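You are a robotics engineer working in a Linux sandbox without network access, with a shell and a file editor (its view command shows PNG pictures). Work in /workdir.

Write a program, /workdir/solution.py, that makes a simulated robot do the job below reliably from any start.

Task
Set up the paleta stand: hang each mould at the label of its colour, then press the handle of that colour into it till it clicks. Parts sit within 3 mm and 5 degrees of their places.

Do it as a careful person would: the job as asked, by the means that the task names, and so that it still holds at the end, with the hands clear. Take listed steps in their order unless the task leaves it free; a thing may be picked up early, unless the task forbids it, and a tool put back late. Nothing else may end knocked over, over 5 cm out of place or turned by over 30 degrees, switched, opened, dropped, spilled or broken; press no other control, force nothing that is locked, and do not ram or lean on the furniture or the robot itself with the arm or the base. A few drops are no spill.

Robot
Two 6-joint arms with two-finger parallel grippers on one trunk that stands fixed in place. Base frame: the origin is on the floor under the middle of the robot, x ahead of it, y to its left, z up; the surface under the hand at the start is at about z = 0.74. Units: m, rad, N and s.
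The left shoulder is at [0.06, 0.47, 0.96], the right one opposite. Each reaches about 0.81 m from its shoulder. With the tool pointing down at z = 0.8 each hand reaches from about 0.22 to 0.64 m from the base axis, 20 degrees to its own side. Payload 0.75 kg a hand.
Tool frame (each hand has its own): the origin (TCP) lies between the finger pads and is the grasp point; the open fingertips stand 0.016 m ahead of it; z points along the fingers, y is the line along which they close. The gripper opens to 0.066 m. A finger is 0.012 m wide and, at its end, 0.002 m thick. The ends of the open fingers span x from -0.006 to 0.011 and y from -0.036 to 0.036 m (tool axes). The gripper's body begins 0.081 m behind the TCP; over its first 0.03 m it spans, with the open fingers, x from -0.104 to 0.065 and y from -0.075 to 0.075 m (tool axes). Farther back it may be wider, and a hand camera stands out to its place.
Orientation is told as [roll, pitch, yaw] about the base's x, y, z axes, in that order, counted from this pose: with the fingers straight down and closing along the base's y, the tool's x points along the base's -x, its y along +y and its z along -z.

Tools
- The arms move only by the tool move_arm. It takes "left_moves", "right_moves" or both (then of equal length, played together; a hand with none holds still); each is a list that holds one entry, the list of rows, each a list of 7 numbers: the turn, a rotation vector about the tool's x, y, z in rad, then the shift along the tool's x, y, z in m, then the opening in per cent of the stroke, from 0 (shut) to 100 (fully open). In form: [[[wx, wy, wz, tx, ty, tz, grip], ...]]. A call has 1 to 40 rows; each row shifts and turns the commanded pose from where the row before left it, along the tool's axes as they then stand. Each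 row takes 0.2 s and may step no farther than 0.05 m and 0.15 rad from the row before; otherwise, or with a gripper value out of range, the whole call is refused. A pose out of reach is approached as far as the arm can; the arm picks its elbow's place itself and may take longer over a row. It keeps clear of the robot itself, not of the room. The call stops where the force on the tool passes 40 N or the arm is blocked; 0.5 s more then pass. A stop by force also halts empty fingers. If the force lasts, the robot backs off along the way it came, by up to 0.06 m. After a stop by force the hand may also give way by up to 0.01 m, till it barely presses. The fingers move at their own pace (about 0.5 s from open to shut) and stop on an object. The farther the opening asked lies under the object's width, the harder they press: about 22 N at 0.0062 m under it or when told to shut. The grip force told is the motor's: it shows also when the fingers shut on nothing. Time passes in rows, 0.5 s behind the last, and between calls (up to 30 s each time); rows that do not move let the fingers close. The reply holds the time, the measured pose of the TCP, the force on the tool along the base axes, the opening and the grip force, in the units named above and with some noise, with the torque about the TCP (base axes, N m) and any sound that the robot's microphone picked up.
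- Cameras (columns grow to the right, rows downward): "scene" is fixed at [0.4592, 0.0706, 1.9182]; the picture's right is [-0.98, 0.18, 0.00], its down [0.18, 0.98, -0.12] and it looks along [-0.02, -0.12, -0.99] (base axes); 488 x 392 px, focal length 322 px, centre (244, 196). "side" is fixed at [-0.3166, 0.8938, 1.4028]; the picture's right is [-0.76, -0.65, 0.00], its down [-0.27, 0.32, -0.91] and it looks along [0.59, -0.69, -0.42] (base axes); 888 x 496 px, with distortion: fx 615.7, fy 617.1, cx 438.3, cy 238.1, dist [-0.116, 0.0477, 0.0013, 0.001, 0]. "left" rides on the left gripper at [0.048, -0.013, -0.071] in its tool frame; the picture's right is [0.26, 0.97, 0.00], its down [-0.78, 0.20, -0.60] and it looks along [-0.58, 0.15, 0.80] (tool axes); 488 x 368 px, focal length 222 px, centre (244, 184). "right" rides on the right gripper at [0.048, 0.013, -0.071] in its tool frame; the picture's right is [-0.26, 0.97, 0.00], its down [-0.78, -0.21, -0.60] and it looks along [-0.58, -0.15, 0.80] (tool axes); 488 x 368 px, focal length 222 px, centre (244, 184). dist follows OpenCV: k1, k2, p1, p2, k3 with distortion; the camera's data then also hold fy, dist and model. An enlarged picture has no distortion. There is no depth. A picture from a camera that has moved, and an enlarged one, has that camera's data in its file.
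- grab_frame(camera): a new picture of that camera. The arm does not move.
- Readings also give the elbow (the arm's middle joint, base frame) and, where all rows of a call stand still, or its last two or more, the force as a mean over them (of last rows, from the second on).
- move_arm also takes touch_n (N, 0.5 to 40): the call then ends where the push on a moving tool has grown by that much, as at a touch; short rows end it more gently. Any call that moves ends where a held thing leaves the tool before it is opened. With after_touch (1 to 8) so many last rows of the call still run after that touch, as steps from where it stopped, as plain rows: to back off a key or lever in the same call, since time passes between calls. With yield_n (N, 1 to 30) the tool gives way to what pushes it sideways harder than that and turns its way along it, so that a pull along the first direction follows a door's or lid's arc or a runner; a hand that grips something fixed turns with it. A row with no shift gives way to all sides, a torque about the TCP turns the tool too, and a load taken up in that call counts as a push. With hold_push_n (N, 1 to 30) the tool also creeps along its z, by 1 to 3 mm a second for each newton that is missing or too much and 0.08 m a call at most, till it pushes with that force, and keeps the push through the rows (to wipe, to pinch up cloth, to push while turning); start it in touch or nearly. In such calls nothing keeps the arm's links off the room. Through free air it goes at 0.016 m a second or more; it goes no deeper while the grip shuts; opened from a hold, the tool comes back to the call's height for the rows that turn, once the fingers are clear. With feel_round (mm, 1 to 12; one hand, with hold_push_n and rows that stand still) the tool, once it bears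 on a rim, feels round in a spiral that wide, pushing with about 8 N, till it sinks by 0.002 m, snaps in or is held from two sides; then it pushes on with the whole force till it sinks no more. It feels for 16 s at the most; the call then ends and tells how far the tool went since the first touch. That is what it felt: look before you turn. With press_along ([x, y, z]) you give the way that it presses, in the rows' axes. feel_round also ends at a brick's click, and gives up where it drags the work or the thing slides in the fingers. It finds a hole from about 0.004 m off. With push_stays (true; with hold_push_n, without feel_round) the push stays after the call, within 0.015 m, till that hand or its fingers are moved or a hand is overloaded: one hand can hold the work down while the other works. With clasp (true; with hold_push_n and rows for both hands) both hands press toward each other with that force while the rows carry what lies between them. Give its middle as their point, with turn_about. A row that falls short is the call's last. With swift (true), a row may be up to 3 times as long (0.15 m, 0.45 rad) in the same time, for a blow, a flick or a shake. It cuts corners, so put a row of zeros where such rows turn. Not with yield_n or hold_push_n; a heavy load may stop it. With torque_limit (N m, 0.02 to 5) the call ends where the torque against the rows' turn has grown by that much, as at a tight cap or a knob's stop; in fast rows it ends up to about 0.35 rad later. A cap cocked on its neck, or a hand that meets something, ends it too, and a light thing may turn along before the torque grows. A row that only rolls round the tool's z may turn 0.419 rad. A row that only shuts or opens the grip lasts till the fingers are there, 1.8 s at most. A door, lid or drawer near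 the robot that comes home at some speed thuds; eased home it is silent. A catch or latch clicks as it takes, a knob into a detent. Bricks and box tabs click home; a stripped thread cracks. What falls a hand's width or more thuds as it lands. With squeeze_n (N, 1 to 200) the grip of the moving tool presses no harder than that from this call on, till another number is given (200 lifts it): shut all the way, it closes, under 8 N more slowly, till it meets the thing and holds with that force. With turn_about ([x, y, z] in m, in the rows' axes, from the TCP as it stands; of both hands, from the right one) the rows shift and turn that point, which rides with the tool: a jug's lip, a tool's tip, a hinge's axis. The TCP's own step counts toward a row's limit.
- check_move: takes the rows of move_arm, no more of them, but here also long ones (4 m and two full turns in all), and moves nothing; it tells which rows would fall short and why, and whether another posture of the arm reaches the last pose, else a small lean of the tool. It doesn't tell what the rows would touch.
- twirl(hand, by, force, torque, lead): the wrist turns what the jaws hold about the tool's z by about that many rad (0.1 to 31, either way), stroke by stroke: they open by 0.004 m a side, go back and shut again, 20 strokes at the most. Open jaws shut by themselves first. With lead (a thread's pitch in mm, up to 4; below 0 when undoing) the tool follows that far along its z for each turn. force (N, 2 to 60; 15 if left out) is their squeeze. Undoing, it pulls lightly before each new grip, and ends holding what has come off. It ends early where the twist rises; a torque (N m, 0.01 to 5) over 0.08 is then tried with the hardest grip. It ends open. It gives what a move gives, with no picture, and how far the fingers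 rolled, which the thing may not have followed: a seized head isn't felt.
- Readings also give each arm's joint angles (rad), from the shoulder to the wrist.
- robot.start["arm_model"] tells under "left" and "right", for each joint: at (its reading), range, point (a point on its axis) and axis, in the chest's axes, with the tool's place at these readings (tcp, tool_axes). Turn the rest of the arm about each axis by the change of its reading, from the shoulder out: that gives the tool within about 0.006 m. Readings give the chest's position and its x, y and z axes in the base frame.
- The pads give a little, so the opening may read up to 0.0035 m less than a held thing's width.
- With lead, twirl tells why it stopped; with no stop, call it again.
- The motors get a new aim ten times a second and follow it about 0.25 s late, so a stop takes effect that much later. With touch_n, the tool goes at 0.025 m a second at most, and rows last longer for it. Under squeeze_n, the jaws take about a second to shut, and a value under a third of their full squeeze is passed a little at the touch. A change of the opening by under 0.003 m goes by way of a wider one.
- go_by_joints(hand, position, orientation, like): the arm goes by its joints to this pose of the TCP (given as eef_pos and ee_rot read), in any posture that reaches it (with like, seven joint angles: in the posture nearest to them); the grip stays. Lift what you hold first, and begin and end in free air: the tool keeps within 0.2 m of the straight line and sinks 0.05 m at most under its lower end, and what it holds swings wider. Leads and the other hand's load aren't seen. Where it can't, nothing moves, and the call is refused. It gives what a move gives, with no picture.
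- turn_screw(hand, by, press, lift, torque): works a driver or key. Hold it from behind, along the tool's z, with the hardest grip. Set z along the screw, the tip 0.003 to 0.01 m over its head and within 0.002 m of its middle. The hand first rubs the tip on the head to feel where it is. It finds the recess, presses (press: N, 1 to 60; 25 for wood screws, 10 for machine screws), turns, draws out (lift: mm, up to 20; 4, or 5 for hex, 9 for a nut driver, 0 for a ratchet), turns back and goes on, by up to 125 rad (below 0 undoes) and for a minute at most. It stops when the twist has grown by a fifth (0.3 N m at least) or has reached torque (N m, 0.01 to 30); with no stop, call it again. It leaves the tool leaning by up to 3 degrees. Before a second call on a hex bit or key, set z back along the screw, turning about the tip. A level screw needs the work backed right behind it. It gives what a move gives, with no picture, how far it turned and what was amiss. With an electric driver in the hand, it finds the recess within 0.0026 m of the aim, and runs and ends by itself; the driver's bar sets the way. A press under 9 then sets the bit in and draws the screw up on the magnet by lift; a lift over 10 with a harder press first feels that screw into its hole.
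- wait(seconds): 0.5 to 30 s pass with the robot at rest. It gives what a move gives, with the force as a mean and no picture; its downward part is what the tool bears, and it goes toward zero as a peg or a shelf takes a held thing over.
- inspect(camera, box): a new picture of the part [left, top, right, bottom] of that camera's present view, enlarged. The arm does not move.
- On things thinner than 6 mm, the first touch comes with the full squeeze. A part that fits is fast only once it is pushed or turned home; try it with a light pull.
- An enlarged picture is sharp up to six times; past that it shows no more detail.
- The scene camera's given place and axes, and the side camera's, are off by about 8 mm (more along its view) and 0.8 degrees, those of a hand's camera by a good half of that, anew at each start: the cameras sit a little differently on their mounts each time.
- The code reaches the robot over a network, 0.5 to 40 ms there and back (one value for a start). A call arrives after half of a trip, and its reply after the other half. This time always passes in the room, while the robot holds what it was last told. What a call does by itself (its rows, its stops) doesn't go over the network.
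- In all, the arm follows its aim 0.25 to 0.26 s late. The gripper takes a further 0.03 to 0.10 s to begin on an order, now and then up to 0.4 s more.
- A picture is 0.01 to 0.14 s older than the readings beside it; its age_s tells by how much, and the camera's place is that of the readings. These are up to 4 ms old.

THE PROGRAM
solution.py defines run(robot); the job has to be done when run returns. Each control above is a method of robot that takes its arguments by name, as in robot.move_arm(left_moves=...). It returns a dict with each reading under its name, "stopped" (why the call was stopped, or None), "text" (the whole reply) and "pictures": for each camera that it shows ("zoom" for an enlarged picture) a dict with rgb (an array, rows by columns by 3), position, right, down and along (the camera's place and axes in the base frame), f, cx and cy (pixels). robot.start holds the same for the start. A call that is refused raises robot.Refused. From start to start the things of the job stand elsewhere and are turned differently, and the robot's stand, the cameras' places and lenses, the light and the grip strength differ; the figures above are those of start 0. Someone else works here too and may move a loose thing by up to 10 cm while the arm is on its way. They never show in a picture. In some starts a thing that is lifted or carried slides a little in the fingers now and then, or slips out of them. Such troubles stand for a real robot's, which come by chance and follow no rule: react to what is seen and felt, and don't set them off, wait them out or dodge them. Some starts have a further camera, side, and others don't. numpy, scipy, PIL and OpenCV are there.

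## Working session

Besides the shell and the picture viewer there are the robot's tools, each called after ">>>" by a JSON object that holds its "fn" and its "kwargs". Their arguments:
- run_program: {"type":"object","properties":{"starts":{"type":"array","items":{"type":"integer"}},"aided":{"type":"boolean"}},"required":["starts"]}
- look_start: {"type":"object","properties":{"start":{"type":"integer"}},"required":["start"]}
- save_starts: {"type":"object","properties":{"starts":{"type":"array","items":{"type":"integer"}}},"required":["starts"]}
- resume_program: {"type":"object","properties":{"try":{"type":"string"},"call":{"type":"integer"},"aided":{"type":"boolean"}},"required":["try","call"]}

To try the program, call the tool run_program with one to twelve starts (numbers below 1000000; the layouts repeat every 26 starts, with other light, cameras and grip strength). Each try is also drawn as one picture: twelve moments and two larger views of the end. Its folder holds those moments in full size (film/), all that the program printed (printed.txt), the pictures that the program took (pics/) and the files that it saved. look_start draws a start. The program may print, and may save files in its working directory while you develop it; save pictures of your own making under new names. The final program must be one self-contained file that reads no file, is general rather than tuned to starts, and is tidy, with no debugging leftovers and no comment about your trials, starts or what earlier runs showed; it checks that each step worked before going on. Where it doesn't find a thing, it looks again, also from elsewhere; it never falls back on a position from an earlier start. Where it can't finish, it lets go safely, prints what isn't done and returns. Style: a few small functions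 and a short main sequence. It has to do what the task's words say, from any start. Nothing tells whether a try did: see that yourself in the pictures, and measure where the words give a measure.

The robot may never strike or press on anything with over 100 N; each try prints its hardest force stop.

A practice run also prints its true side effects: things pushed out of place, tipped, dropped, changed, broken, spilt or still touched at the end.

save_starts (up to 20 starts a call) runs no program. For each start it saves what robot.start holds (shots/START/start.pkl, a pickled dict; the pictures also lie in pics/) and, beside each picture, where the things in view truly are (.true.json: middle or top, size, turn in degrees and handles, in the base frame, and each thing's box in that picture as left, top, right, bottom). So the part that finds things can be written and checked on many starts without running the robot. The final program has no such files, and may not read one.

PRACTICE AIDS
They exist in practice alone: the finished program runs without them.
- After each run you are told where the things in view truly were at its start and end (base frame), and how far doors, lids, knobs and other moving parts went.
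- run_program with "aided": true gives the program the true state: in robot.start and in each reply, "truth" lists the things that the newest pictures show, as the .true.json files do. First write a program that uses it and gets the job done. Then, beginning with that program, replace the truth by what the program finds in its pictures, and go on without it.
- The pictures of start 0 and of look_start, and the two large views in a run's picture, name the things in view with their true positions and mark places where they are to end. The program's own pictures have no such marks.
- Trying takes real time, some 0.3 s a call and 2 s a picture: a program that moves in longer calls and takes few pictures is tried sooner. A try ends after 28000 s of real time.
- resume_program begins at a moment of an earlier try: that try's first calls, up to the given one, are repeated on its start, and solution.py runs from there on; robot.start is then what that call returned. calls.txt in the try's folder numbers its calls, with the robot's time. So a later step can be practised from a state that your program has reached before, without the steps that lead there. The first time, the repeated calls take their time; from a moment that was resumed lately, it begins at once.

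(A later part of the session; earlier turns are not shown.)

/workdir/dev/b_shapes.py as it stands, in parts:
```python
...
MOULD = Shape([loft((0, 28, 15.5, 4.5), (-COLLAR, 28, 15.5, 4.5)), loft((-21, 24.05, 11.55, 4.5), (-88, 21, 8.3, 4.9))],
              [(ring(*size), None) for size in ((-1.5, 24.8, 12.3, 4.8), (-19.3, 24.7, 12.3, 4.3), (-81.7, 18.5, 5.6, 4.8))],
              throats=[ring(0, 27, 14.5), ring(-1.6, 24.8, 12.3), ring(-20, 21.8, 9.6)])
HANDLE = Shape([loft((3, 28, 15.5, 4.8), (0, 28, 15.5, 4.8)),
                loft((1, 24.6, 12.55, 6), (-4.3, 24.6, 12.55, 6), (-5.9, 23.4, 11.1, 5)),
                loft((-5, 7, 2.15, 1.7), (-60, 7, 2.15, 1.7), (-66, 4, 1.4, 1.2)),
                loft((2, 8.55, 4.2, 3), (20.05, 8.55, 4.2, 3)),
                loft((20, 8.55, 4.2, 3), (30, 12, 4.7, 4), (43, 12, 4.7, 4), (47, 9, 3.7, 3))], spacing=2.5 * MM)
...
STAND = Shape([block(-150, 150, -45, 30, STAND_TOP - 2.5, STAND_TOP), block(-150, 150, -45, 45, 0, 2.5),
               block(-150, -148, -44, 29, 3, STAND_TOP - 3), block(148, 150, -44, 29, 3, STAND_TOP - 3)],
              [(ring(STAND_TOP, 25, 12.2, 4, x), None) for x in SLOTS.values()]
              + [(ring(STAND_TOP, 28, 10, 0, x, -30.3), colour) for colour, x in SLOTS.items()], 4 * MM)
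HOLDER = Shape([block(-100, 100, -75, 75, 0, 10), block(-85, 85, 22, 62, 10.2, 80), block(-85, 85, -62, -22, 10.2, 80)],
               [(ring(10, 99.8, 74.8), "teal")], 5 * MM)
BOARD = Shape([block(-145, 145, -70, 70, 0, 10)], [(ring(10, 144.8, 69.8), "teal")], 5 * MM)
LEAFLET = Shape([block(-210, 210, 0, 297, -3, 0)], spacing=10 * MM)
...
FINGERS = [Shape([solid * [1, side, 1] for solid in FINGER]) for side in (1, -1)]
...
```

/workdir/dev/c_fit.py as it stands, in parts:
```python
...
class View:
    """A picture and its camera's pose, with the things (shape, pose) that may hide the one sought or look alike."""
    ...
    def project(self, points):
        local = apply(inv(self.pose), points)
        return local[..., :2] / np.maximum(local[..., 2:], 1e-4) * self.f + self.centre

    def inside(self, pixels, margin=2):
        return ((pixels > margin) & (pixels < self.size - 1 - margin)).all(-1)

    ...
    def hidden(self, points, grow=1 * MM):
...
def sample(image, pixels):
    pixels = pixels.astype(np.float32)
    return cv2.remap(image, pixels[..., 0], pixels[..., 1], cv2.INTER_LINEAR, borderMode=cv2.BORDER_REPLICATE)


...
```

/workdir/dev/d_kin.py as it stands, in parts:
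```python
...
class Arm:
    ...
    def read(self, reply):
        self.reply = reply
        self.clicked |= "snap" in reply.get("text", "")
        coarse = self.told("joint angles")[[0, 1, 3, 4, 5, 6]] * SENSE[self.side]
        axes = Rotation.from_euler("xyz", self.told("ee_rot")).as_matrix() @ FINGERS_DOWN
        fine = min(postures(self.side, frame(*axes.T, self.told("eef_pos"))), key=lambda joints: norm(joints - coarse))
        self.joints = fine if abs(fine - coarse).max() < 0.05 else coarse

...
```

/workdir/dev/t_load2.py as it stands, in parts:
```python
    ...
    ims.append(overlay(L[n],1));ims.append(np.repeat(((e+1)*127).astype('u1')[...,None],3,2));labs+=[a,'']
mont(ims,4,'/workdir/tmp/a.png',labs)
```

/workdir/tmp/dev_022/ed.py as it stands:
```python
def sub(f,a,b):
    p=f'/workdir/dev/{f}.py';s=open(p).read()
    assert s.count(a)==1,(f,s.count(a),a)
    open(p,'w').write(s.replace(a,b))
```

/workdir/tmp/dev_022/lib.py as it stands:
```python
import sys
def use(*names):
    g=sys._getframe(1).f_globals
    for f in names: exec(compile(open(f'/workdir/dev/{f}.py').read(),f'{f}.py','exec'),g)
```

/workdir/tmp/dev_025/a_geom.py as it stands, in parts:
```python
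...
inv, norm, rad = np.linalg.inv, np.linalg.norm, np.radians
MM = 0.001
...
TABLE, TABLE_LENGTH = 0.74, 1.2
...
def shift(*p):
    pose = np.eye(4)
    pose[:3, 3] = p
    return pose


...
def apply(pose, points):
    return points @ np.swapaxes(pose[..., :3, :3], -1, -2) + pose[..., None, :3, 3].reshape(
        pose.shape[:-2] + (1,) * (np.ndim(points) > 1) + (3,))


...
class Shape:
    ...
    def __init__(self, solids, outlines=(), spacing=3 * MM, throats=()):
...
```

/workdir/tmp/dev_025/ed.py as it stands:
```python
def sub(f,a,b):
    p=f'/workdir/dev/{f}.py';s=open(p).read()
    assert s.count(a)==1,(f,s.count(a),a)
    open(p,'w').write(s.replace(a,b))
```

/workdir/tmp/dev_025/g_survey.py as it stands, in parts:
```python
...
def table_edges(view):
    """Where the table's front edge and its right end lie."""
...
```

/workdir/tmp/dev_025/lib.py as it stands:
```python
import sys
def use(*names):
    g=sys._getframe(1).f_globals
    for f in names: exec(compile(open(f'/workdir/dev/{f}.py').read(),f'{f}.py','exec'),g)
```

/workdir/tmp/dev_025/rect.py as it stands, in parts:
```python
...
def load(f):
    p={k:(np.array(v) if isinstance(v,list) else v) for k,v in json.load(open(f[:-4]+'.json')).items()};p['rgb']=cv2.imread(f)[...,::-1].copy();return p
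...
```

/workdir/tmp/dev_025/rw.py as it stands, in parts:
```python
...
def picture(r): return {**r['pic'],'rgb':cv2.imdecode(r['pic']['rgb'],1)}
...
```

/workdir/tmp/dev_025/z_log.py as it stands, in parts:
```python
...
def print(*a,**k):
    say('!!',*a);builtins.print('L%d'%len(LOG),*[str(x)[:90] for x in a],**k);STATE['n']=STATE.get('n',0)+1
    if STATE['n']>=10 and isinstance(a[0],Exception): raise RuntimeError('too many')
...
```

```bash
cd /workdir/dev; cat > t_wb.py <<'EOF'
exec(open('/workdir/dev/rw.py').read())
import glob
rng=np.random.default_rng(0)
def med(v,pts,hid=True):
    px=v.project(pts);ok=v.inside(px)&(apply(inv(v.pose),pts)[:,2]>0.02)&~v.hidden(pts,4*MM)
    if ok.sum()<15: return None
    return np.median(sample(v.rgb,px[ok][None])[0],0)
def fmt(c): return '   -    -    - ' if c is None else '%.2f %.2f %.2f'%(c[0]/c[1],c[2]/c[1],c[1])
R={}
for d in sorted(glob.glob('/workdir/runs/03[23]_start*')+glob.glob('/workdir/runs/02[567]_start*')):
    try: L=pickle.load(open(d+'/log.pkl','rb'))
    except Exception: continue
    s=int(d.split('start')[1]);out=[]
    for side in (None,'left','right'):
        C={k:[] for k in ('table','leaf','stand','board','base')}
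        for r in [x for x in L if x['side']==side and 'table' in x][-1 if side is None else 2::1 if side is None else 3]:
            v=View(picture(r),r['cam']);P=r['poses']
            sh=lambda n:{'stand':STAND,'holder':HOLDER,'board':BOARD,'leaflet':LEAFLET}.get(n) or (MOULD if 'mould' in n else HANDLE)
            hid={n:(sh(n),p) for n,p in P.items() if p is not None}
            extra=[(s_,r['tool']@shift(0,k_*r['opening']/2,0)) for s_,k_ in zip(FINGERS,(1,-1))] if side else []
            if r['load']: extra.append((sh(r['load']),r['tool']@r['grip']))
            def H(but=None): v.hiders=[h for n,h in hid.items() if n!=but]+extra
            H();C['table'].append(med(v,rng.uniform([.33,-.55,TABLE],[.7,.35,TABLE],(400,3))))
            if P['stand'] is not None: H('stand');C['stand'].append(med(v,apply(P['stand'],rng.uniform([-.145,.017,.078],[.145,.027,.078],(100,3)))))
            if P['board'] is not None: H('board');C['board'].append(med(v,apply(P['board'],rng.uniform([-.14,-.065,.01],[.14,.065,.01],(200,3)))))
            if P['leaflet'] is not None: H('leaflet');C['leaf'].append(med(v,apply(P['leaflet'],rng.uniform([-.2,0.01,0],[.2,.28,0],(200,3)))))
            if side is None: H();C['base'].append(med(v,rng.uniform([-.05,-.3,.83],[.15,.3,.83],(200,3))))
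        M={k:(np.median([c/c[1] for c in x if c is not None],0)*np.median([c[1] for c in x if c is not None]) if any(c is not None for c in x) else None) for k,x in C.items()}
        R[s,side]=M
pickle.dump(R,open('/workdir/tmp/wb.pkl','wb'))
for side in (None,'left','right'):
    print(side)
    for k in ('table','leaf','stand','board','base'):
        A=np.array([[m[k][0]/m[k][1],m[k][2]/m[k][1],m[k][1]] for (s,sd),m in R.items() if sd==side and m[k] is not None])
        if len(A): print(' ',k,len(A),'min',A.min(0).round(2),'med',np.median(A,0).round(2),'max',A.max(0).round(2),'sd',A.std(0).round(3))
for (s,sd),m in sorted(R.items(),key=lambda i:i[0][0]%26):
    if sd is None: print('%3d'%s,'%2d'%(s%26),' | '.join(fmt(m[k]) for k in m))
EOF
python3 t_wb.py
```

```text
None
  table 55 min [1.02 0.63 0.44] med [1.23 0.72 0.54] max [1.3  0.82 0.66] sd [0.04 0.04 0.05]
  leaf 54 min [0.95 0.9  0.58] med [1.01 0.96 0.72] max [1.07 1.02 0.86] sd [0.03 0.03 0.06]
  stand 36 min [0.87 1.   0.58] med [1. 1. 1.] max [1.   1.06 1.  ] sd [0.03 0.02 0.1 ]
  board 55 min [0.67 0.91 0.55] med [0.77 0.97 0.66] max [0.83 1.08 0.8 ] sd [0.03 0.03 0.05]
  base 55 min [0.81 0.94 0.19] med [0.99 1.01 0.26] max [1.06 1.15 0.31] sd [0.04 0.04 0.03]
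left
  table 55 min [1.17 0.61 0.39] med [1.26 0.67 0.5 ] max [1.39 0.72 0.66] sd [0.05 0.03 0.05]
  leaf 50 min [0.96 0.88 0.48] med [1.03 0.95 0.65] max [1.25 1.01 0.93] sd [0.05 0.03 0.09]
  stand 46 min [0.96 0.71 0.29] med [1.06 0.88 0.35] max [1.18 1.   0.96] sd [0.04 0.06 0.11]
  board 55 min [0.71 0.9  0.38] med [0.76 0.96 0.55] max [0.85 1.02 0.68] sd [0.03 0.03 0.06]
right
  table 55 min [1.16 0.61 0.36] med [1.25 0.67 0.49] max [1.38 0.74 0.71] sd [0.05 0.03 0.06]
  leaf 54 min [0.96 0.88 0.5 ] med [1.03 0.94 0.66] max [1.13 1.02 0.86] sd [0.04 0.03 0.08]
  stand 52 min [0.92 0.82 0.31] med [1.04 0.93 0.46] max [1.19 1.07 0.99] sd [0.05 0.05 0.15]
  board 55 min [0.72 0.89 0.47] med [0.78 0.95 0.65] max [1.03 1.04 0.88] sd [0.04 0.03 0.07]
  0  0 1.24 0.73 0.45 | 1.03 0.97 0.61 | 1.00 1.02 0.92 | 0.77 0.98 0.55 | 1.01 1.03 0.20
 52  0 1.23 0.77 0.61 | 1.04 0.97 0.78 | 1.00 1.00 1.00 | 0.80 0.99 0.73 | 1.01 1.03 0.26
 78  0 1.25 0.68 0.54 | 1.03 0.93 0.74 |    -    -    -  | 0.79 0.94 0.65 | 1.00 0.99 0.28
 53  1 1.21 0.78 0.65 | 1.00 0.98 0.82 | 1.00 1.00 1.00 | 0.78 1.00 0.77 | 0.99 1.06 0.26
 79  1 1.19 0.70 0.56 | 1.00 0.95 0.78 | 1.00 1.00 1.00 | 0.76 0.96 0.69 | 0.96 1.00 0.22
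 54  2 1.21 0.72 0.55 | 1.01 0.96 0.73 | 1.00 1.00 1.00 | 0.77 0.97 0.63 | 0.98 1.01 0.22
 80  2 1.30 0.67 0.50 | 1.07 0.91 0.69 | 1.00 1.00 1.00 | 0.83 0.92 0.61 | 1.06 0.97 0.24
 55  3 1.20 0.73 0.54 | 0.98 0.98 0.70 |    -    -    -  | 0.74 1.00 0.64 | 0.95 1.06 0.28
 81  3 1.24 0.69 0.49 | 1.00 0.95 0.69 |    -    -    -  | 0.75 0.97 0.58 | 0.97 1.01 0.27
 56  4 1.20 0.71 0.52 | 0.99 0.97 0.70 |    -    -    -  | 0.75 0.98 0.61 | 0.95 1.05 0.23
 82  4 1.02 0.82 0.60 |    -    -    -  | 0.87 1.00 1.00 | 0.67 1.08 0.72 | 0.81 1.15 0.19
 57  5 1.19 0.76 0.56 | 0.98 1.00 0.69 | 1.00 1.00 1.00 | 0.77 1.00 0.66 | 0.98 1.06 0.28
 83  5 1.25 0.69 0.52 | 1.02 0.96 0.73 |    -    -    -  | 0.78 0.98 0.65 | 0.98 1.02 0.23
  6  6 1.20 0.77 0.58 | 1.01 0.99 0.73 | 1.00 1.00 0.96 | 0.77 0.99 0.67 | 0.98 1.03 0.24
 58  6 1.22 0.73 0.51 | 1.02 0.95 0.65 | 1.00 1.00 1.00 | 0.78 0.96 0.63 | 1.00 1.00 0.21
 84  6 1.16 0.76 0.50 | 0.97 1.00 0.58 | 0.98 1.02 0.97 | 0.74 1.01 0.67 | 0.95 1.07 0.23
 59  7 1.23 0.70 0.58 | 1.04 0.92 0.78 | 1.00 1.00 1.00 | 0.80 0.93 0.67 | 1.02 0.99 0.28
 85  7 1.23 0.71 0.54 | 1.03 0.93 0.71 | 1.00 1.00 1.00 | 0.79 0.94 0.68 | 1.00 0.98 0.28
  8  8 1.15 0.74 0.55 | 0.96 0.99 0.72 | 1.00 1.00 1.00 | 0.74 0.99 0.67 | 0.93 1.04 0.21
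 60  8 1.19 0.73 0.57 | 1.01 0.98 0.81 | 0.96 1.04 0.66 | 0.76 0.99 0.70 | 0.95 1.04 0.26
 61  9 1.23 0.73 0.58 | 1.05 0.94 0.76 | 1.00 1.00 1.00 | 0.81 0.95 0.69 | 1.02 0.99 0.23
 10 10 1.24 0.71 0.56 | 1.03 0.92 0.70 | 1.00 1.00 1.00 | 0.80 0.94 0.66 | 1.04 0.99 0.23
 62 10 1.22 0.75 0.53 | 1.01 1.00 0.66 |    -    -    -  | 0.77 1.01 0.65 | 0.97 1.07 0.28
 63 11 1.20 0.76 0.60 | 0.98 1.00 0.79 | 1.00 1.00 1.00 | 0.78 1.00 0.72 | 0.98 1.06 0.26
 64 12 1.21 0.73 0.62 | 1.01 0.94 0.79 | 1.00 1.00 1.00 | 0.78 0.94 0.71 | 0.99 0.98 0.24
 13 13 1.15 0.71 0.57 | 0.95 0.98 0.78 | 0.94 1.04 0.58 | 0.72 0.99 0.68 | 0.92 1.03 0.30
 65 13 1.19 0.72 0.63 | 0.98 0.97 0.86 | 0.95 1.04 0.76 | 0.75 0.97 0.75 | 0.96 1.04 0.31
 14 14 1.18 0.77 0.53 | 0.99 1.00 0.65 | 0.99 1.02 0.93 | 0.76 1.02 0.62 | 0.96 1.08 0.24
 66 14 1.24 0.71 0.57 | 1.04 0.94 0.75 | 1.00 1.00 1.00 | 0.79 0.95 0.67 | 1.01 1.00 0.26
 15 15 1.24 0.70 0.53 | 1.04 0.95 0.73 | 0.99 1.02 0.94 | 0.80 0.96 0.66 | 1.00 1.00 0.24
 67 15 1.22 0.74 0.53 | 1.02 0.99 0.74 | 0.98 1.06 0.94 | 0.78 1.01 0.66 | 0.99 1.05 0.23
 16 16 1.28 0.69 0.49 | 1.05 0.92 0.58 | 1.00 1.00 1.00 | 0.82 0.92 0.57 | 1.04 0.94 0.22
 68 16 1.20 0.72 0.48 | 1.00 0.94 0.68 | 0.97 1.01 0.95 | 0.77 0.96 0.56 | 0.96 1.01 0.19
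 17 17 1.20 0.74 0.52 | 0.98 1.00 0.69 | 0.99 1.01 0.98 | 0.76 1.00 0.64 | 0.95 1.07 0.24
 69 17 1.29 0.72 0.54 | 1.07 0.95 0.70 | 1.00 1.00 1.00 | 0.82 0.95 0.63 | 1.04 1.00 0.25
 18 18 1.24 0.72 0.55 | 1.03 0.95 0.70 | 1.00 1.00 1.00 | 0.80 0.96 0.65 | 1.01 1.01 0.26
 70 18 1.27 0.65 0.51 | 1.04 0.92 0.67 |    -    -    -  | 0.79 0.93 0.63 | 1.00 0.99 0.28
 96 18 1.29 0.63 0.51 | 1.05 0.90 0.68 |    -    -    -  | 0.79 0.91 0.64 | 1.02 0.97 0.28
 19 19 1.21 0.71 0.48 | 0.98 0.98 0.72 |    -    -    -  | 0.74 0.98 0.62 | 0.94 1.05 0.28
 71 19 1.25 0.68 0.50 | 1.01 0.96 0.74 |    -    -    -  | 0.76 0.94 0.65 | 0.97 1.00 0.28
 20 20 1.21 0.75 0.60 | 1.00 1.01 0.77 |    -    -    -  | 0.77 1.01 0.75 | 0.97 1.08 0.29
 72 20 1.20 0.72 0.50 | 0.98 0.97 0.67 |    -    -    -  | 0.75 0.98 0.63 | 0.94 1.03 0.23
 98 20 1.24 0.72 0.66 | 1.02 0.98 0.86 | 1.00 1.05 0.74 | 0.79 0.99 0.80 | 1.00 1.03 0.28
 21 21 1.16 0.78 0.65 | 0.97 1.02 0.80 | 1.00 1.00 1.00 | 0.75 1.03 0.78 | 0.96 1.10 0.30
 73 21 1.23 0.70 0.54 | 1.03 0.95 0.67 | 1.00 1.00 1.00 | 0.79 0.95 0.65 | 1.00 0.99 0.28
 22 22 1.25 0.67 0.56 | 1.00 0.97 0.75 |    -    -    -  | 0.77 0.96 0.70 | 0.99 1.01 0.29
100 22 1.28 0.65 0.52 | 1.04 0.91 0.76 |    -    -    -  | 0.79 0.93 0.68 | 1.02 0.99 0.28
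126 22 1.24 0.69 0.51 | 1.02 0.97 0.72 |    -    -    -  | 0.77 0.98 0.62 | 0.98 1.05 0.29
 74 22 1.24 0.69 0.56 | 1.01 1.00 0.78 |    -    -    -  | 0.76 1.00 0.69 | 0.96 1.08 0.26
 23 23 1.24 0.70 0.48 | 1.04 0.94 0.63 | 1.00 1.00 1.00 | 0.77 0.94 0.58 | 1.00 0.98 0.21
 75 23 1.27 0.68 0.51 | 1.02 0.94 0.76 |    -    -    -  | 0.77 0.94 0.66 | 1.00 1.00 0.31
 24 24 1.19 0.75 0.54 | 0.99 0.97 0.70 | 1.00 1.00 1.00 | 0.77 0.96 0.66 | 0.97 1.02 0.22
 76 24 1.26 0.68 0.49 | 1.03 0.92 0.71 | 1.00 1.00 1.00 | 0.80 0.93 0.64 | 1.04 0.98 0.22
 25 25 1.25 0.67 0.46 | 1.03 0.94 0.71 |    -    -    -  | 0.77 0.95 0.58 | 1.00 1.00 0.24
 77 25 1.28 0.65 0.44 | 1.04 0.92 0.66 |    -    -    -  | 0.77 0.93 0.57 | 1.02 0.99 0.25
```

>>> {"fn": "save_starts", "kwargs": {"starts": [220,221,222,223,224,225,226,227,228,229,230,231,232,233,234,235,236,237,238,239]}}

```text
shots/220: start.pkl, pics/000_scene.true.json, pics/000_right.true.json, pics/000_left.true.json, pics/000_side.true.json
shots/221: start.pkl, pics/000_scene.true.json, pics/000_right.true.json, pics/000_left.true.json, pics/000_side.true.json
shots/222: start.pkl, pics/000_scene.true.json, pics/000_right.true.json, pics/000_left.true.json, pics/000_side.true.json
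shots/223: start.pkl, pics/000_scene.true.json, pics/000_right.true.json, pics/000_left.true.json, pics/000_side.true.json
shots/224: start.pkl, pics/000_scene.true.json, pics/000_right.true.json, pics/000_left.true.json, pics/000_side.true.json
shots/225: start.pkl, pics/000_scene.true.json, pics/000_right.true.json, pics/000_left.true.json, pics/000_side.true.json
shots/226: start.pkl, pics/000_scene.true.json, pics/000_right.true.json, pics/000_left.true.json, pics/000_side.true.json
shots/227: start.pkl, pics/000_scene.true.json, pics/000_right.true.json, pics/000_left.true.json, pics/000_side.true.json
shots/228: start.pkl, pics/000_scene.true.json, pics/000_right.true.json, pics/000_left.true.json, pics/000_side.true.json
shots/229: start.pkl, pics/000_scene.true.json, pics/000_right.true.json, pics/000_left.true.json, pics/000_side.true.json
shots/230: start.pkl, pics/000_scene.true.json, pics/000_right.true.json, pics/000_left.true.json, pics/000_side.true.json
shots/231: start.pkl, pics/000_scene.true.json, pics/000_right.true.json, pics/000_left.true.json, pics/000_side.true.json
shots/232: start.pkl, pics/000_scene.true.json, pics/000_right.true.json, pics/000_left.true.json, pics/000_side.true.json
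shots/233: start.pkl, pics/000_scene.true.json, pics/000_right.true.json, pics/000_left.true.json, pics/000_side.true.json
shots/234: start.pkl, pics/000_scene.true.json, pics/000_right.true.json, pics/000_left.true.json, pics/000_side.true.json
shots/235: start.pkl, pics/000_scene.true.json, pics/000_right.true.json, pics/000_left.true.json, pics/000_side.true.json
shots/236: start.pkl, pics/000_scene.true.json, pics/000_right.true.json, pics/000_left.true.json, pics/000_side.true.json
shots/237: start.pkl, pics/000_scene.true.json, pics/000_right.true.json, pics/000_left.true.json, pics/000_side.true.json
shots/238: start.pkl, pics/000_scene.true.json, pics/000_right.true.json, pics/000_left.true.json, pics/000_side.true.json
shots/239: start.pkl, pics/000_scene.true.json, pics/000_right.true.json, pics/000_left.true.json, pics/000_side.true.json
```

>>> {"fn": "save_starts", "kwargs": {"starts": [240,241,242,243,244,245,246,247,248,249,250,251,252,253,254,255,256,257,258,259]}}

```text
shots/240: start.pkl, pics/000_scene.true.json, pics/000_right.true.json, pics/000_left.true.json, pics/000_side.true.json
shots/241: start.pkl, pics/000_scene.true.json, pics/000_right.true.json, pics/000_left.true.json, pics/000_side.true.json
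shots/242: start.pkl, pics/000_scene.true.json, pics/000_right.true.json, pics/000_left.true.json, pics/000_side.true.json
shots/243: start.pkl, pics/000_scene.true.json, pics/000_right.true.json, pics/000_left.true.json, pics/000_side.true.json
shots/244: start.pkl, pics/000_scene.true.json, pics/000_right.true.json, pics/000_left.true.json, pics/000_side.true.json
shots/245: start.pkl, pics/000_scene.true.json, pics/000_right.true.json, pics/000_left.true.json, pics/000_side.true.json
shots/246: start.pkl, pics/000_scene.true.json, pics/000_right.true.json, pics/000_left.true.json, pics/000_side.true.json
shots/247: start.pkl, pics/000_scene.true.json, pics/000_right.true.json, pics/000_left.true.json, pics/000_side.true.json
shots/248: start.pkl, pics/000_scene.true.json, pics/000_right.true.json, pics/000_left.true.json, pics/000_side.true.json
shots/249: start.pkl, pics/000_scene.true.json, pics/000_right.true.json, pics/000_left.true.json, pics/000_side.true.json
shots/250: start.pkl, pics/000_scene.true.json, pics/000_right.true.json, pics/000_left.true.json, pics/000_side.true.json
shots/251: start.pkl, pics/000_scene.true.json, pics/000_right.true.json, pics/000_left.true.json, pics/000_side.true.json
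shots/252: start.pkl, pics/000_scene.true.json, pics/000_right.true.json, pics/000_left.true.json, pics/000_side.true.json
shots/253: start.pkl, pics/000_scene.true.json, pics/000_right.true.json, pics/000_left.true.json, pics/000_side.true.json
shots/254: start.pkl, pics/000_scene.true.json, pics/000_right.true.json, pics/000_left.true.json, pics/000_side.true.json
shots/255: start.pkl, pics/000_scene.true.json, pics/000_right.true.json, pics/000_left.true.json, pics/000_side.true.json
shots/256: start.pkl, pics/000_scene.true.json, pics/000_right.true.json, pics/000_left.true.json, pics/000_side.true.json
shots/257: start.pkl, pics/000_scene.true.json, pics/000_right.true.json, pics/000_left.true.json, pics/000_side.true.json
shots/258: start.pkl, pics/000_scene.true.json, pics/000_right.true.json, pics/000_left.true.json, pics/000_side.true.json
shots/259: start.pkl, pics/000_scene.true.json, pics/000_right.true.json, pics/000_left.true.json, pics/000_side.true.json
```

>>> {"fn": "save_starts", "kwargs": {"starts": [260,261,262,263,264,265,266,267,268,269,270,271,272,273,274,275,276,277,278,279]}}

```text
shots/260: start.pkl, pics/000_scene.true.json, pics/000_right.true.json, pics/000_left.true.json, pics/000_side.true.json
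shots/261: start.pkl, pics/000_scene.true.json, pics/000_right.true.json, pics/000_left.true.json, pics/000_side.true.json
shots/262: start.pkl, pics/000_scene.true.json, pics/000_right.true.json, pics/000_left.true.json, pics/000_side.true.json
shots/263: start.pkl, pics/000_scene.true.json, pics/000_right.true.json, pics/000_left.true.json, pics/000_side.true.json
shots/264: start.pkl, pics/000_scene.true.json, pics/000_right.true.json, pics/000_left.true.json, pics/000_side.true.json
shots/265: start.pkl, pics/000_scene.true.json, pics/000_right.true.json, pics/000_left.true.json, pics/000_side.true.json
shots/266: start.pkl, pics/000_scene.true.json, pics/000_right.true.json, pics/000_left.true.json, pics/000_side.true.json
shots/267: start.pkl, pics/000_scene.true.json, pics/000_right.true.json, pics/000_left.true.json, pics/000_side.true.json
shots/268: start.pkl, pics/000_scene.true.json, pics/000_right.true.json, pics/000_left.true.json, pics/000_side.true.json
shots/269: start.pkl, pics/000_scene.true.json, pics/000_right.true.json, pics/000_left.true.json, pics/000_side.true.json
shots/270: start.pkl, pics/000_scene.true.json, pics/000_right.true.json, pics/000_left.true.json, pics/000_side.true.json
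shots/271: start.pkl, pics/000_scene.true.json, pics/000_right.true.json, pics/000_left.true.json, pics/000_side.true.json
shots/272: start.pkl, pics/000_scene.true.json, pics/000_right.true.json, pics/000_left.true.json, pics/000_side.true.json
shots/273: start.pkl, pics/000_scene.true.json, pics/000_right.true.json, pics/000_left.true.json, pics/000_side.true.json
shots/274: start.pkl, pics/000_scene.true.json, pics/000_right.true.json, pics/000_left.true.json, pics/000_side.true.json
shots/275: start.pkl, pics/000_scene.true.json, pics/000_right.true.json, pics/000_left.true.json, pics/000_side.true.json
shots/276: start.pkl, pics/000_scene.true.json, pics/000_right.true.json, pics/000_left.true.json, pics/000_side.true.json
shots/277: start.pkl, pics/000_scene.true.json, pics/000_right.true.json, pics/000_left.true.json, pics/000_side.true.json
shots/278: start.pkl, pics/000_scene.true.json, pics/000_right.true.json, pics/000_left.true.json, pics/000_side.true.json
shots/279: start.pkl, pics/000_scene.true.json, pics/000_right.true.json, pics/000_left.true.json, pics/000_side.true.json
```

>>> {"fn": "save_starts", "kwargs": {"starts": [280,281,282,283,284,285,286,287,288,289,290,291,292,293,294,295,296,297,298,82]}}

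```text
shots/280: start.pkl, pics/000_scene.true.json, pics/000_right.true.json, pics/000_left.true.json, pics/000_side.true.json
shots/281: start.pkl, pics/000_scene.true.json, pics/000_right.true.json, pics/000_left.true.json, pics/000_side.true.json
shots/282: start.pkl, pics/000_scene.true.json, pics/000_right.true.json, pics/000_left.true.json, pics/000_side.true.json
shots/283: start.pkl, pics/000_scene.true.json, pics/000_right.true.json, pics/000_left.true.json, pics/000_side.true.json
shots/284: start.pkl, pics/000_scene.true.json, pics/000_right.true.json, pics/000_left.true.json, pics/000_side.true.json
shots/285: start.pkl, pics/000_scene.true.json, pics/000_right.true.json, pics/000_left.true.json, pics/000_side.true.json
shots/286: start.pkl, pics/000_scene.true.json, pics/000_right.true.json, pics/000_left.true.json, pics/000_side.true.json
shots/287: start.pkl, pics/000_scene.true.json, pics/000_right.true.json, pics/000_left.true.json, pics/000_side.true.json
shots/288: start.pkl, pics/000_scene.true.json, pics/000_right.true.json, pics/000_left.true.json, pics/000_side.true.json
shots/289: start.pkl, pics/000_scene.true.json, pics/000_right.true.json, pics/000_left.true.json, pics/000_side.true.json
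shots/290: start.pkl, pics/000_scene.true.json, pics/000_right.true.json, pics/000_left.true.json, pics/000_side.true.json
shots/291: start.pkl, pics/000_scene.true.json, pics/000_right.true.json, pics/000_left.true.json, pics/000_side.true.json
shots/292: start.pkl, pics/000_scene.true.json, pics/000_right.true.json, pics/000_left.true.json, pics/000_side.true.json
shots/293: start.pkl, pics/000_scene.true.json, pics/000_right.true.json, pics/000_left.true.json, pics/000_side.true.json
shots/294: start.pkl, pics/000_scene.true.json, pics/000_right.true.json, pics/000_left.true.json, pics/000_side.true.json
shots/295: start.pkl, pics/000_scene.true.json, pics/000_right.true.json, pics/000_left.true.json, pics/000_side.true.json
shots/296: start.pkl, pics/000_scene.true.json, pics/000_right.true.json, pics/000_left.true.json, pics/000_side.true.json
shots/297: start.pkl, pics/000_scene.true.json, pics/000_right.true.json, pics/000_left.true.json, pics/000_side.true.json
shots/298: start.pkl, pics/000_scene.true.json, pics/000_right.true.json, pics/000_left.true.json, pics/000_side.true.json
shots/82: start.pkl, pics/000_scene.true.json, pics/000_right.true.json, pics/000_left.true.json, pics/000_side.true.json
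```

```bash
cd /workdir/dev
cat > t_wb2.py <<'EOF'
exec(open('/workdir/dev/rw.py').read())
import glob
rng=np.random.default_rng(0);R={}
for d in glob.glob('/workdir/shots/*'):
    s=int(d.split('/')[-1]);st=pickle.load(open(d+'/start.pkl','rb'))
    for cam in ('scene','left','right'):
        p=st['pictures'][cam];v=View(p);pts=rng.uniform([.33,-.55,TABLE],[.7,.35,TABLE],(3000,3));px=v.project(pts);ok=v.inside(px)&(apply(inv(v.pose),pts)[:,2]>0.02)
        c=sample(v.rgb,px[ok][None])[0];c=c[(c[:,1]>.25)&(c[:,1]<.9)&(c[:,0]>c[:,2]*1.15)]
        g=p['rgb'].astype('f4')[...,1];hf=g-cv2.medianBlur(g,3);noise=np.median(abs(cv2.filter2D(g,-1,np.array([[1,-2,1],[-2,4,-2],[1,-2,1]],'f4'))))/6/.6745
        b=cv2.GaussianBlur(g,(0,0),.7);b2=cv2.GaussianBlur(g,(0,0),2.5);gm=lambda b:np.hypot(*np.gradient(b));G,G2=gm(b),gm(b2);k=G2>np.percentile(G2,99);sharp=np.percentile(G[k],80)/np.percentile(G2[k],80)
        R[s,cam]=[ok.sum(),len(c),*((np.median(c[:,0]/c[:,1]),np.median(c[:,2]/c[:,1]),np.median(c[:,1])) if len(c) else [np.nan]*3),noise,sharp,p['f'],*v.size]
np.set_printoptions(precision=2,suppress=True,linewidth=200)
for cam in ('scene','left','right'):
    K=[s for s,c in R if c==cam];A=np.array([R[s,cam] for s in K])
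    print(cam,len(K),'n_in n_wood r/g b/g g noise sharp f w h')
    for q in (0,2,10,50,90,98,100): print('  ',q,np.nanpercentile(A,q,axis=0))
    m=np.nanmedian(A,0);sd=np.nanmedian(abs(A-m),0)*1.48
    for s,a in zip(K,A):
        z=abs(a-m)[2:7]/sd[2:7]
        if not (z<3.3).all(): print('   out',s,a)
EOF
python3 t_wb2.py
```

```text
scene 126 n_in n_wood r/g b/g g noise sharp f w h
   0 [2524.   1221.      1.04    0.64    0.41    0.49    2.26  222.6   488.    392.  ]
   2 [2822.   1363.      1.15    0.65    0.42    0.49    2.34  307.9   488.    392.  ]
   10 [2951.5  1663.5     1.17    0.68    0.45    0.74    2.44  351.1   488.    392.  ]
   50 [3000.   1985.5     1.22    0.71    0.51    0.99    2.69  399.75  488.    392.  ]
   90 [3000.   2274.5     1.27    0.76    0.58    1.48    3.    538.5   488.    392.  ]
   98 [3000.   2413.5     1.3     0.78    0.63    1.48    3.07  538.5   488.    392.  ]
   100 [3000.   2451.      1.32    0.79    0.7     1.73    3.09  538.5   488.    392.  ]
   out 275 [2990.   1781.      1.21    0.75    0.7     0.49    2.58  372.1   488.    392.  ]
   out 82 [3000.   2056.      1.04    0.78    0.5     0.99    2.98  382.7   488.    392.  ]
left 126 n_in n_wood r/g b/g g noise sharp f w h
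   0 [1347.    676.      1.13    0.63    0.42    0.49    1.95  222.3   488.    368.  ]
   2 [1538.    775.5     1.17    0.64    0.43    0.49    1.99  222.3   488.    368.  ]
   10 [1604.5   857.5     1.2     0.65    0.46    0.49    2.08  222.3   488.    368.  ]
   50 [1950.   1091.      1.25    0.68    0.51    0.74    2.47  222.3   488.    368.  ]
   90 [2255.5  1275.5     1.29    0.72    0.59    1.24    2.75  222.3   488.    368.  ]
   98 [2357.   1376.      1.31    0.73    0.64    1.36    2.85  222.3   488.    368.  ]
   100 [2413.   1496.      1.34    0.76    0.71    1.48    2.9   222.3   488.    368.  ]
   out 251 [1950.    851.      1.13    0.71    0.58    1.24    2.67  222.3   488.    368.  ]
   out 288 [1598.    834.      1.21    0.72    0.71    1.48    2.77  222.3   488.    368.  ]
right 126 n_in n_wood r/g b/g g noise sharp f w h
   0 [1438.    883.      1.08    0.62    0.33    0.49    1.78  222.3   488.    368.  ]
   2 [1673.    928.      1.17    0.63    0.38    0.49    1.87  222.3   488.    368.  ]
   10 [1951.   1059.5     1.2     0.65    0.41    0.49    2.01  222.3   488.    368.  ]
   50 [2569.   1309.      1.25    0.67    0.46    0.74    2.31  222.3   488.    368.  ]
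   90 [2823.5  1576.      1.3     0.71    0.53    1.24    2.62  222.3   488.    368.  ]
   98 [2896.5  1647.      1.32    0.73    0.56    1.24    2.79  222.3   488.    368.  ]
   100 [2915.   1704.      1.37    0.75    0.61    1.24    2.92  222.3   488.    368.  ]
   out 256 [2371.   1095.      1.2     0.75    0.43    1.24    2.33  222.3   488.    368.  ]
   out 261 [2892.   1224.      1.08    0.75    0.54    0.74    2.49  222.3   488.    368.  ]
   out 243 [2503.   1471.      1.37    0.62    0.46    1.24    1.84  222.3   488.    368.  ]
```

```bash
cd /workdir/dev; cat > t_wb3.py <<'EOF'
exec(open('/workdir/dev/rw.py').read())
import glob
np.set_printoptions(precision=2,suppress=True,linewidth=200)
F={}
for d in glob.glob('/workdir/shots/*'):
    s=int(d.split('/')[-1]);st=pickle.load(open(d+'/start.pkl','rb'));p=st['pictures']['scene']
    F.setdefault(s%26,[]).append((s,round(p['f']),np.round(p['position'],2).tolist()))
for k in sorted(F):
    fs=[f for _,f,_ in F[k]]
    if max(fs)-min(fs)>3: print(k,F[k])
def wood(p):
    v=View(p);pts=np.stack(np.meshgrid(np.arange(.33,.7,.005),np.arange(-.55,.35,.01),TABLE),-1).reshape(-1,3);px=v.project(pts)
    c=sample(v.rgb,px[v.inside(px)][None])[0];c=c[(c.min(1)>.15)&(c.max(1)<.95)]
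    o=np.argsort(c[:,0]/c[:,2]);c=c[o[len(o)//2:]];return np.median(c/c[:,1:2],0)
W={}
for d in glob.glob('/workdir/shots/*'):
    s=int(d.split('/')[-1]);st=pickle.load(open(d+'/start.pkl','rb'))
    for cam in ('scene','left','right'): W[s,cam]=wood(st['pictures'][cam])
for cam in ('scene','left','right'):
    A=np.array([w for (s,c),w in W.items() if c==cam]);print(cam,np.median(A,0).round(3),A.std(0).round(3),A.min(0),A.max(0))
# compare with neutral references in the logs
R=pickle.load(open('/workdir/tmp/wb.pkl','rb'))
for side,cam in ((None,'scene'),('left','left'),('right','right')):
    rows=[]
    for d in sorted(glob.glob('/workdir/runs/03[23]_start*')+glob.glob('/workdir/runs/02[567]_start*')):
        s=int(d.split('start')[1])
        try: L=pickle.load(open(d+'/log.pkl','rb'))
        except Exception: continue
        r=[x for x in L if x['side']==side][0];m=R[s,side]
        if m['board'] is None or m['leaf'] is None: continue
        w=wood(picture(r));rows.append(np.r_[m['board']/m['board'][1],m['board']/m['board'][1]/w,m['leaf']/m['leaf'][1],m['leaf']/m['leaf'][1]/w])
    A=np.array(rows);print(cam,'rel. spread board raw, balanced, leaf raw, balanced',(100*1.48*np.median(abs(A/np.median(A,0)-1),0))[[0,2,3,5,6,8,9,11]])
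EOF
python3 t_wb3.py
```

```text
0 [(286, 411, [0.2, -0.1, 1.89]), (234, 414, [0.21, -0.15, 1.89]), (208, 538, [0.06, -0.32, 2.19]), (0, 322, [0.46, 0.07, 1.92]), (260, 409, [0.24, -0.26, 1.89])]
1 [(261, 441, [0.69, -0.2, 1.8]), (235, 538, [0.07, 0.04, 2.15]), (209, 538, [0.87, -0.1, 2.12]), (287, 410, [0.5, -0.02, 1.85]), (1, 358, [0.55, -0.19, 1.83])]
2 [(2, 242, [-0.14, 0.0, 1.48]), (210, 393, [0.72, -0.02, 1.79]), (262, 394, [0.07, -0.13, 1.79]), (288, 401, [0.09, -0.16, 1.79]), (236, 455, [0.46, 0.5, 2.13])]
3 [(3, 398, [0.68, -0.11, 1.89]), (211, 409, [0.63, 0.07, 1.9]), (237, 406, [0.7, -0.18, 1.87]), (263, 416, [0.68, 0.11, 1.88]), (289, 538, [0.81, -0.21, 2.2])]
4 [(212, 389, [0.25, 0.02, 1.81]), (264, 353, [0.23, -0.04, 1.8]), (290, 323, [0.19, 0.28, 1.77]), (238, 378, [0.25, 0.14, 1.81]), (4, 403, [0.27, 0.1, 1.82]), (82, 383, [0.67, 0.31, 1.78])]
5 [(239, 341, [0.52, -0.41, 1.8]), (5, 510, [0.65, -0.29, 2.18]), (265, 431, [0.55, -0.24, 1.84]), (213, 373, [0.48, -0.11, 1.87]), (291, 349, [0.45, -0.11, 1.87])]
6 [(6, 406, [0.74, -0.23, 1.78]), (292, 399, [0.2, 0.02, 1.83]), (214, 371, [0.58, 0.14, 1.84]), (266, 389, [0.72, -0.05, 1.81]), (240, 521, [0.79, 0.17, 2.14])]
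7 [(293, 538, [0.57, -0.17, 2.27]), (215, 431, [0.5, -0.14, 1.93]), (267, 438, [0.32, 0.08, 2.29]), (7, 421, [0.62, -0.17, 1.9]), (241, 519, [0.85, 0.02, 2.2])]
8 [(8, 379, [0.75, 0.08, 1.83]), (268, 386, [0.49, -0.12, 1.89]), (242, 387, [0.16, -0.2, 1.83]), (294, 388, [0.17, -0.13, 1.85]), (216, 374, [0.16, -0.0, 1.85])]
9 [(243, 538, [-0.04, 0.04, 2.16]), (217, 358, [0.43, 0.13, 1.88]), (9, 391, [0.68, 0.09, 1.84]), (295, 413, [0.53, -0.05, 1.89]), (269, 383, [0.56, 0.08, 1.87])]
10 [(296, 354, [0.57, -0.25, 1.85]), (270, 391, [0.79, -0.11, 1.81]), (218, 371, [0.26, -0.36, 1.79]), (244, 392, [0.68, -0.08, 1.84]), (10, 384, [0.6, -0.03, 1.85])]
11 [(219, 370, [0.49, 0.07, 1.85]), (245, 305, [0.21, 0.34, 1.78]), (271, 404, [0.2, 0.29, 1.79]), (11, 311, [0.36, 0.2, 1.83]), (297, 392, [0.52, 0.31, 1.79])]
12 [(298, 397, [0.74, -0.1, 1.86]), (272, 379, [0.18, 0.07, 1.86]), (220, 487, [0.05, 0.32, 2.14]), (246, 338, [0.18, 0.23, 1.83]), (12, 313, [0.21, 0.28, 1.82])]
13 [(13, 418, [0.12, -0.22, 1.86]), (221, 416, [0.78, -0.15, 1.87]), (273, 382, [0.58, 0.17, 1.91]), (247, 538, [0.82, -0.24, 2.22])]
14 [(248, 438, [0.71, -0.2, 1.87]), (274, 437, [0.69, -0.25, 1.87]), (14, 358, [0.58, -0.24, 1.89]), (222, 538, [0.05, -0.08, 2.17])]
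15 [(249, 538, [0.56, -0.13, 2.19]), (223, 538, [0.84, 0.04, 2.11]), (275, 372, [0.63, 0.07, 1.8]), (15, 344, [0.48, 0.15, 1.82])]
16 [(276, 369, [0.6, -0.37, 1.82]), (16, 538, [0.68, -0.04, 2.19]), (250, 401, [0.61, -0.17, 1.85]), (224, 538, [0.1, -0.26, 2.15])]
17 [(251, 371, [0.67, 0.03, 1.95]), (277, 366, [0.68, 0.11, 1.93]), (225, 375, [0.63, 0.0, 1.96]), (17, 376, [0.39, 0.16, 1.97])]
18 [(278, 530, [-0.08, -0.45, 2.14]), (252, 395, [0.04, -0.14, 1.85]), (200, 538, [0.56, -0.32, 2.2]), (226, 386, [0.0, -0.15, 1.84]), (18, 521, [0.62, -0.02, 2.19])]
19 [(227, 365, [0.09, -0.15, 1.83]), (253, 538, [0.56, -0.2, 2.19]), (19, 538, [-0.03, 0.06, 2.17]), (201, 392, [0.47, -0.02, 1.87]), (279, 327, [0.5, 0.11, 1.86])]
20 [(202, 373, [0.22, -0.03, 1.86]), (254, 538, [0.02, -0.25, 2.15]), (20, 465, [0.13, 0.3, 2.16]), (280, 312, [0.25, 0.27, 1.82]), (228, 538, [0.08, 0.05, 2.18])]
21 [(255, 538, [-0.12, -0.24, 2.12]), (21, 364, [0.46, 0.09, 1.83]), (203, 397, [0.62, -0.08, 1.82]), (229, 392, [0.39, -0.23, 1.85]), (281, 393, [0.69, 0.02, 1.79])]
22 [(256, 506, [0.46, -0.27, 2.23]), (230, 538, [0.48, -0.17, 2.24]), (204, 375, [0.05, -0.27, 1.85]), (282, 374, [0.08, -0.2, 1.86]), (22, 530, [-0.15, -0.27, 2.15])]
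23 [(23, 431, [0.58, -0.1, 1.89]), (231, 400, [0.64, -0.35, 1.83]), (283, 223, [-0.12, -0.01, 1.5]), (205, 413, [0.12, -0.22, 1.84]), (257, 406, [0.61, 0.05, 1.88])]
24 [(284, 392, [0.1, -0.03, 1.84]), (24, 421, [0.73, 0.0, 1.84]), (206, 420, [0.13, 0.11, 1.84]), (232, 478, [0.65, -0.25, 2.2]), (258, 446, [0.14, 0.18, 1.83])]
25 [(233, 402, [0.1, 0.11, 1.86]), (207, 385, [0.53, -0.11, 1.9]), (25, 495, [-0.13, -0.12, 2.16]), (285, 430, [0.18, 0.23, 1.86]), (259, 407, [0.68, -0.29, 1.83])]
scene [1.24 1.   0.7 ] [0.04 0.   0.03] [1.07 1.   0.63] [1.34 1.   0.78]
left [1.26 1.   0.67] [0.04 0.   0.03] [1.14 1.   0.62] [1.36 1.   0.76]
right [1.27 1.   0.66] [0.05 0.   0.03] [1.09 1.   0.6 ] [1.4  1.   0.75]
scene rel. spread board raw, balanced, leaf raw, balanced [2.7  3.94 2.19 3.56 3.34 3.75 1.5  3.57]
left rel. spread board raw, balanced, leaf raw, balanced [2.91 3.1  1.23 1.19 3.36 3.14 0.85 0.97]
right rel. spread board raw, balanced, leaf raw, balanced [3.8  3.55 1.82 1.17 3.8  3.95 1.05 1.22]
```

```bash
cd /workdir/dev; python3 - <<'EOF'
from ed import sub
sub('c_fit','''    def __init__(self, picture, pose=None):
''','''    def __init__(self, picture, pose=None, gains=1):
''')
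sub('c_fit','''cv2.GaussianBlur(picture["rgb"].astype(np.float32) / 255, (0, 0), 0.7)''','''cv2.GaussianBlur(np.float32(picture["rgb"] / 255 * gains).clip(0, 1), (0, 0), 0.7)''')
sub('c_fit','''def visible_edges(view, shape, pose):''','''def colour_gains(picture):
    """The gains of red, green and blue that take out a camera's colour cast, judged by the table's wood."""
    view = View(picture)
    pixels = view.project(np.stack(np.meshgrid(np.arange(0.33, 0.7, 0.005), np.arange(-0.55, 0.35, 0.01), TABLE), -1)[:, :, 0])
    rgb = sample(view.rgb, pixels)[view.inside(pixels)]
    rgb = rgb[(rgb.min(1) > 0.15) & (rgb.max(1) < 0.95)]
    warm = rgb[np.argsort(rgb[:, 0] / rgb[:, 2])[len(rgb) // 2:]]
    return (WOOD / np.median(warm / warm[:, 1:2], axis=0)).clip(0.8, 1.25) if len(warm) > 50 else 1


def visible_edges(view, shape, pose):''')
sub('a_geom','TABLE, TABLE_LENGTH = 0.74, 1.2','TABLE, TABLE_LENGTH, WOOD = 0.74, 1.2, np.array([1.255, 1, 0.68])')
EOF
sed -n 1,25p a_geom.py
cat > t_edge.py <<'EOF'
exec(open('/workdir/dev/rw.py').read())
import glob
np.set_printoptions(precision=2,suppress=True,linewidth=220)
P=[]
for d in sorted(glob.glob('/workdir/runs/03[23]_start*')+glob.glob('/workdir/runs/02[567]_start*')):
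    try: L=pickle.load(open(d+'/log.pkl','rb'))
    except Exception: continue
    p=picture(L[0]);P.append((int(d.split('start')[1]),p))
pickle.dump([(s,{**p,'rgb':cv2.imencode('.jpg',p['rgb'],[1,97,cv2.IMWRITE_JPEG_SAMPLING_FACTOR,cv2.IMWRITE_JPEG_SAMPLING_FACTOR_444])[1]}) for s,p in P],open('/workdir/tmp/ovs.pkl','wb'))
ims=[]
for s,p in sorted(P,key=lambda i:i[0]%26):
    v=View(p,gains=colour_gains(p))
    xs, ys = np.arange(0.12, 0.42, 0.005), np.arange(-0.9, 0.75, 0.005)
    px=v.project(np.stack(np.broadcast_arrays(xs[:, None], ys, TABLE), -1));im=(sample(v.rgb,px)*255*v.inside(px)[...,None]).astype('u1')
    f,r=table_edges(v);k=int(round((f-.12)/.005));im[k,::4]=(255,0,0);cv2.putText(im,str(s),(2,12),0,.4,(255,255,0));ims.append(im)
ims+=[ims[0]*0]*(-len(ims)%4)
cv2.imwrite('/workdir/tmp/a.png',np.vstack([np.hstack(ims[i:i+4]) for i in range(0,len(ims),4)])[...,::-1])
EOF
python3 t_edge.py
```

```text
import collections
import contextlib
import functools
import itertools

import cv2
import numpy as np
from scipy.linalg import block_diag
from scipy.spatial import ConvexHull
from scipy.spatial.transform import Rotation

inv, norm, rad = np.linalg.inv, np.linalg.norm, np.radians
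MM = 0.001
X, Y, Z = np.eye(3)
TABLE, TABLE_LENGTH, WOOD = 0.74, 1.2, np.array([1.255, 1, 0.68])
COLOURS = ("green", "pink", "yellow", "white")


# ---------------------------------------------------------------- poses

def shift(*p):
    pose = np.eye(4)
    pose[:3, 3] = p
    return pose
```

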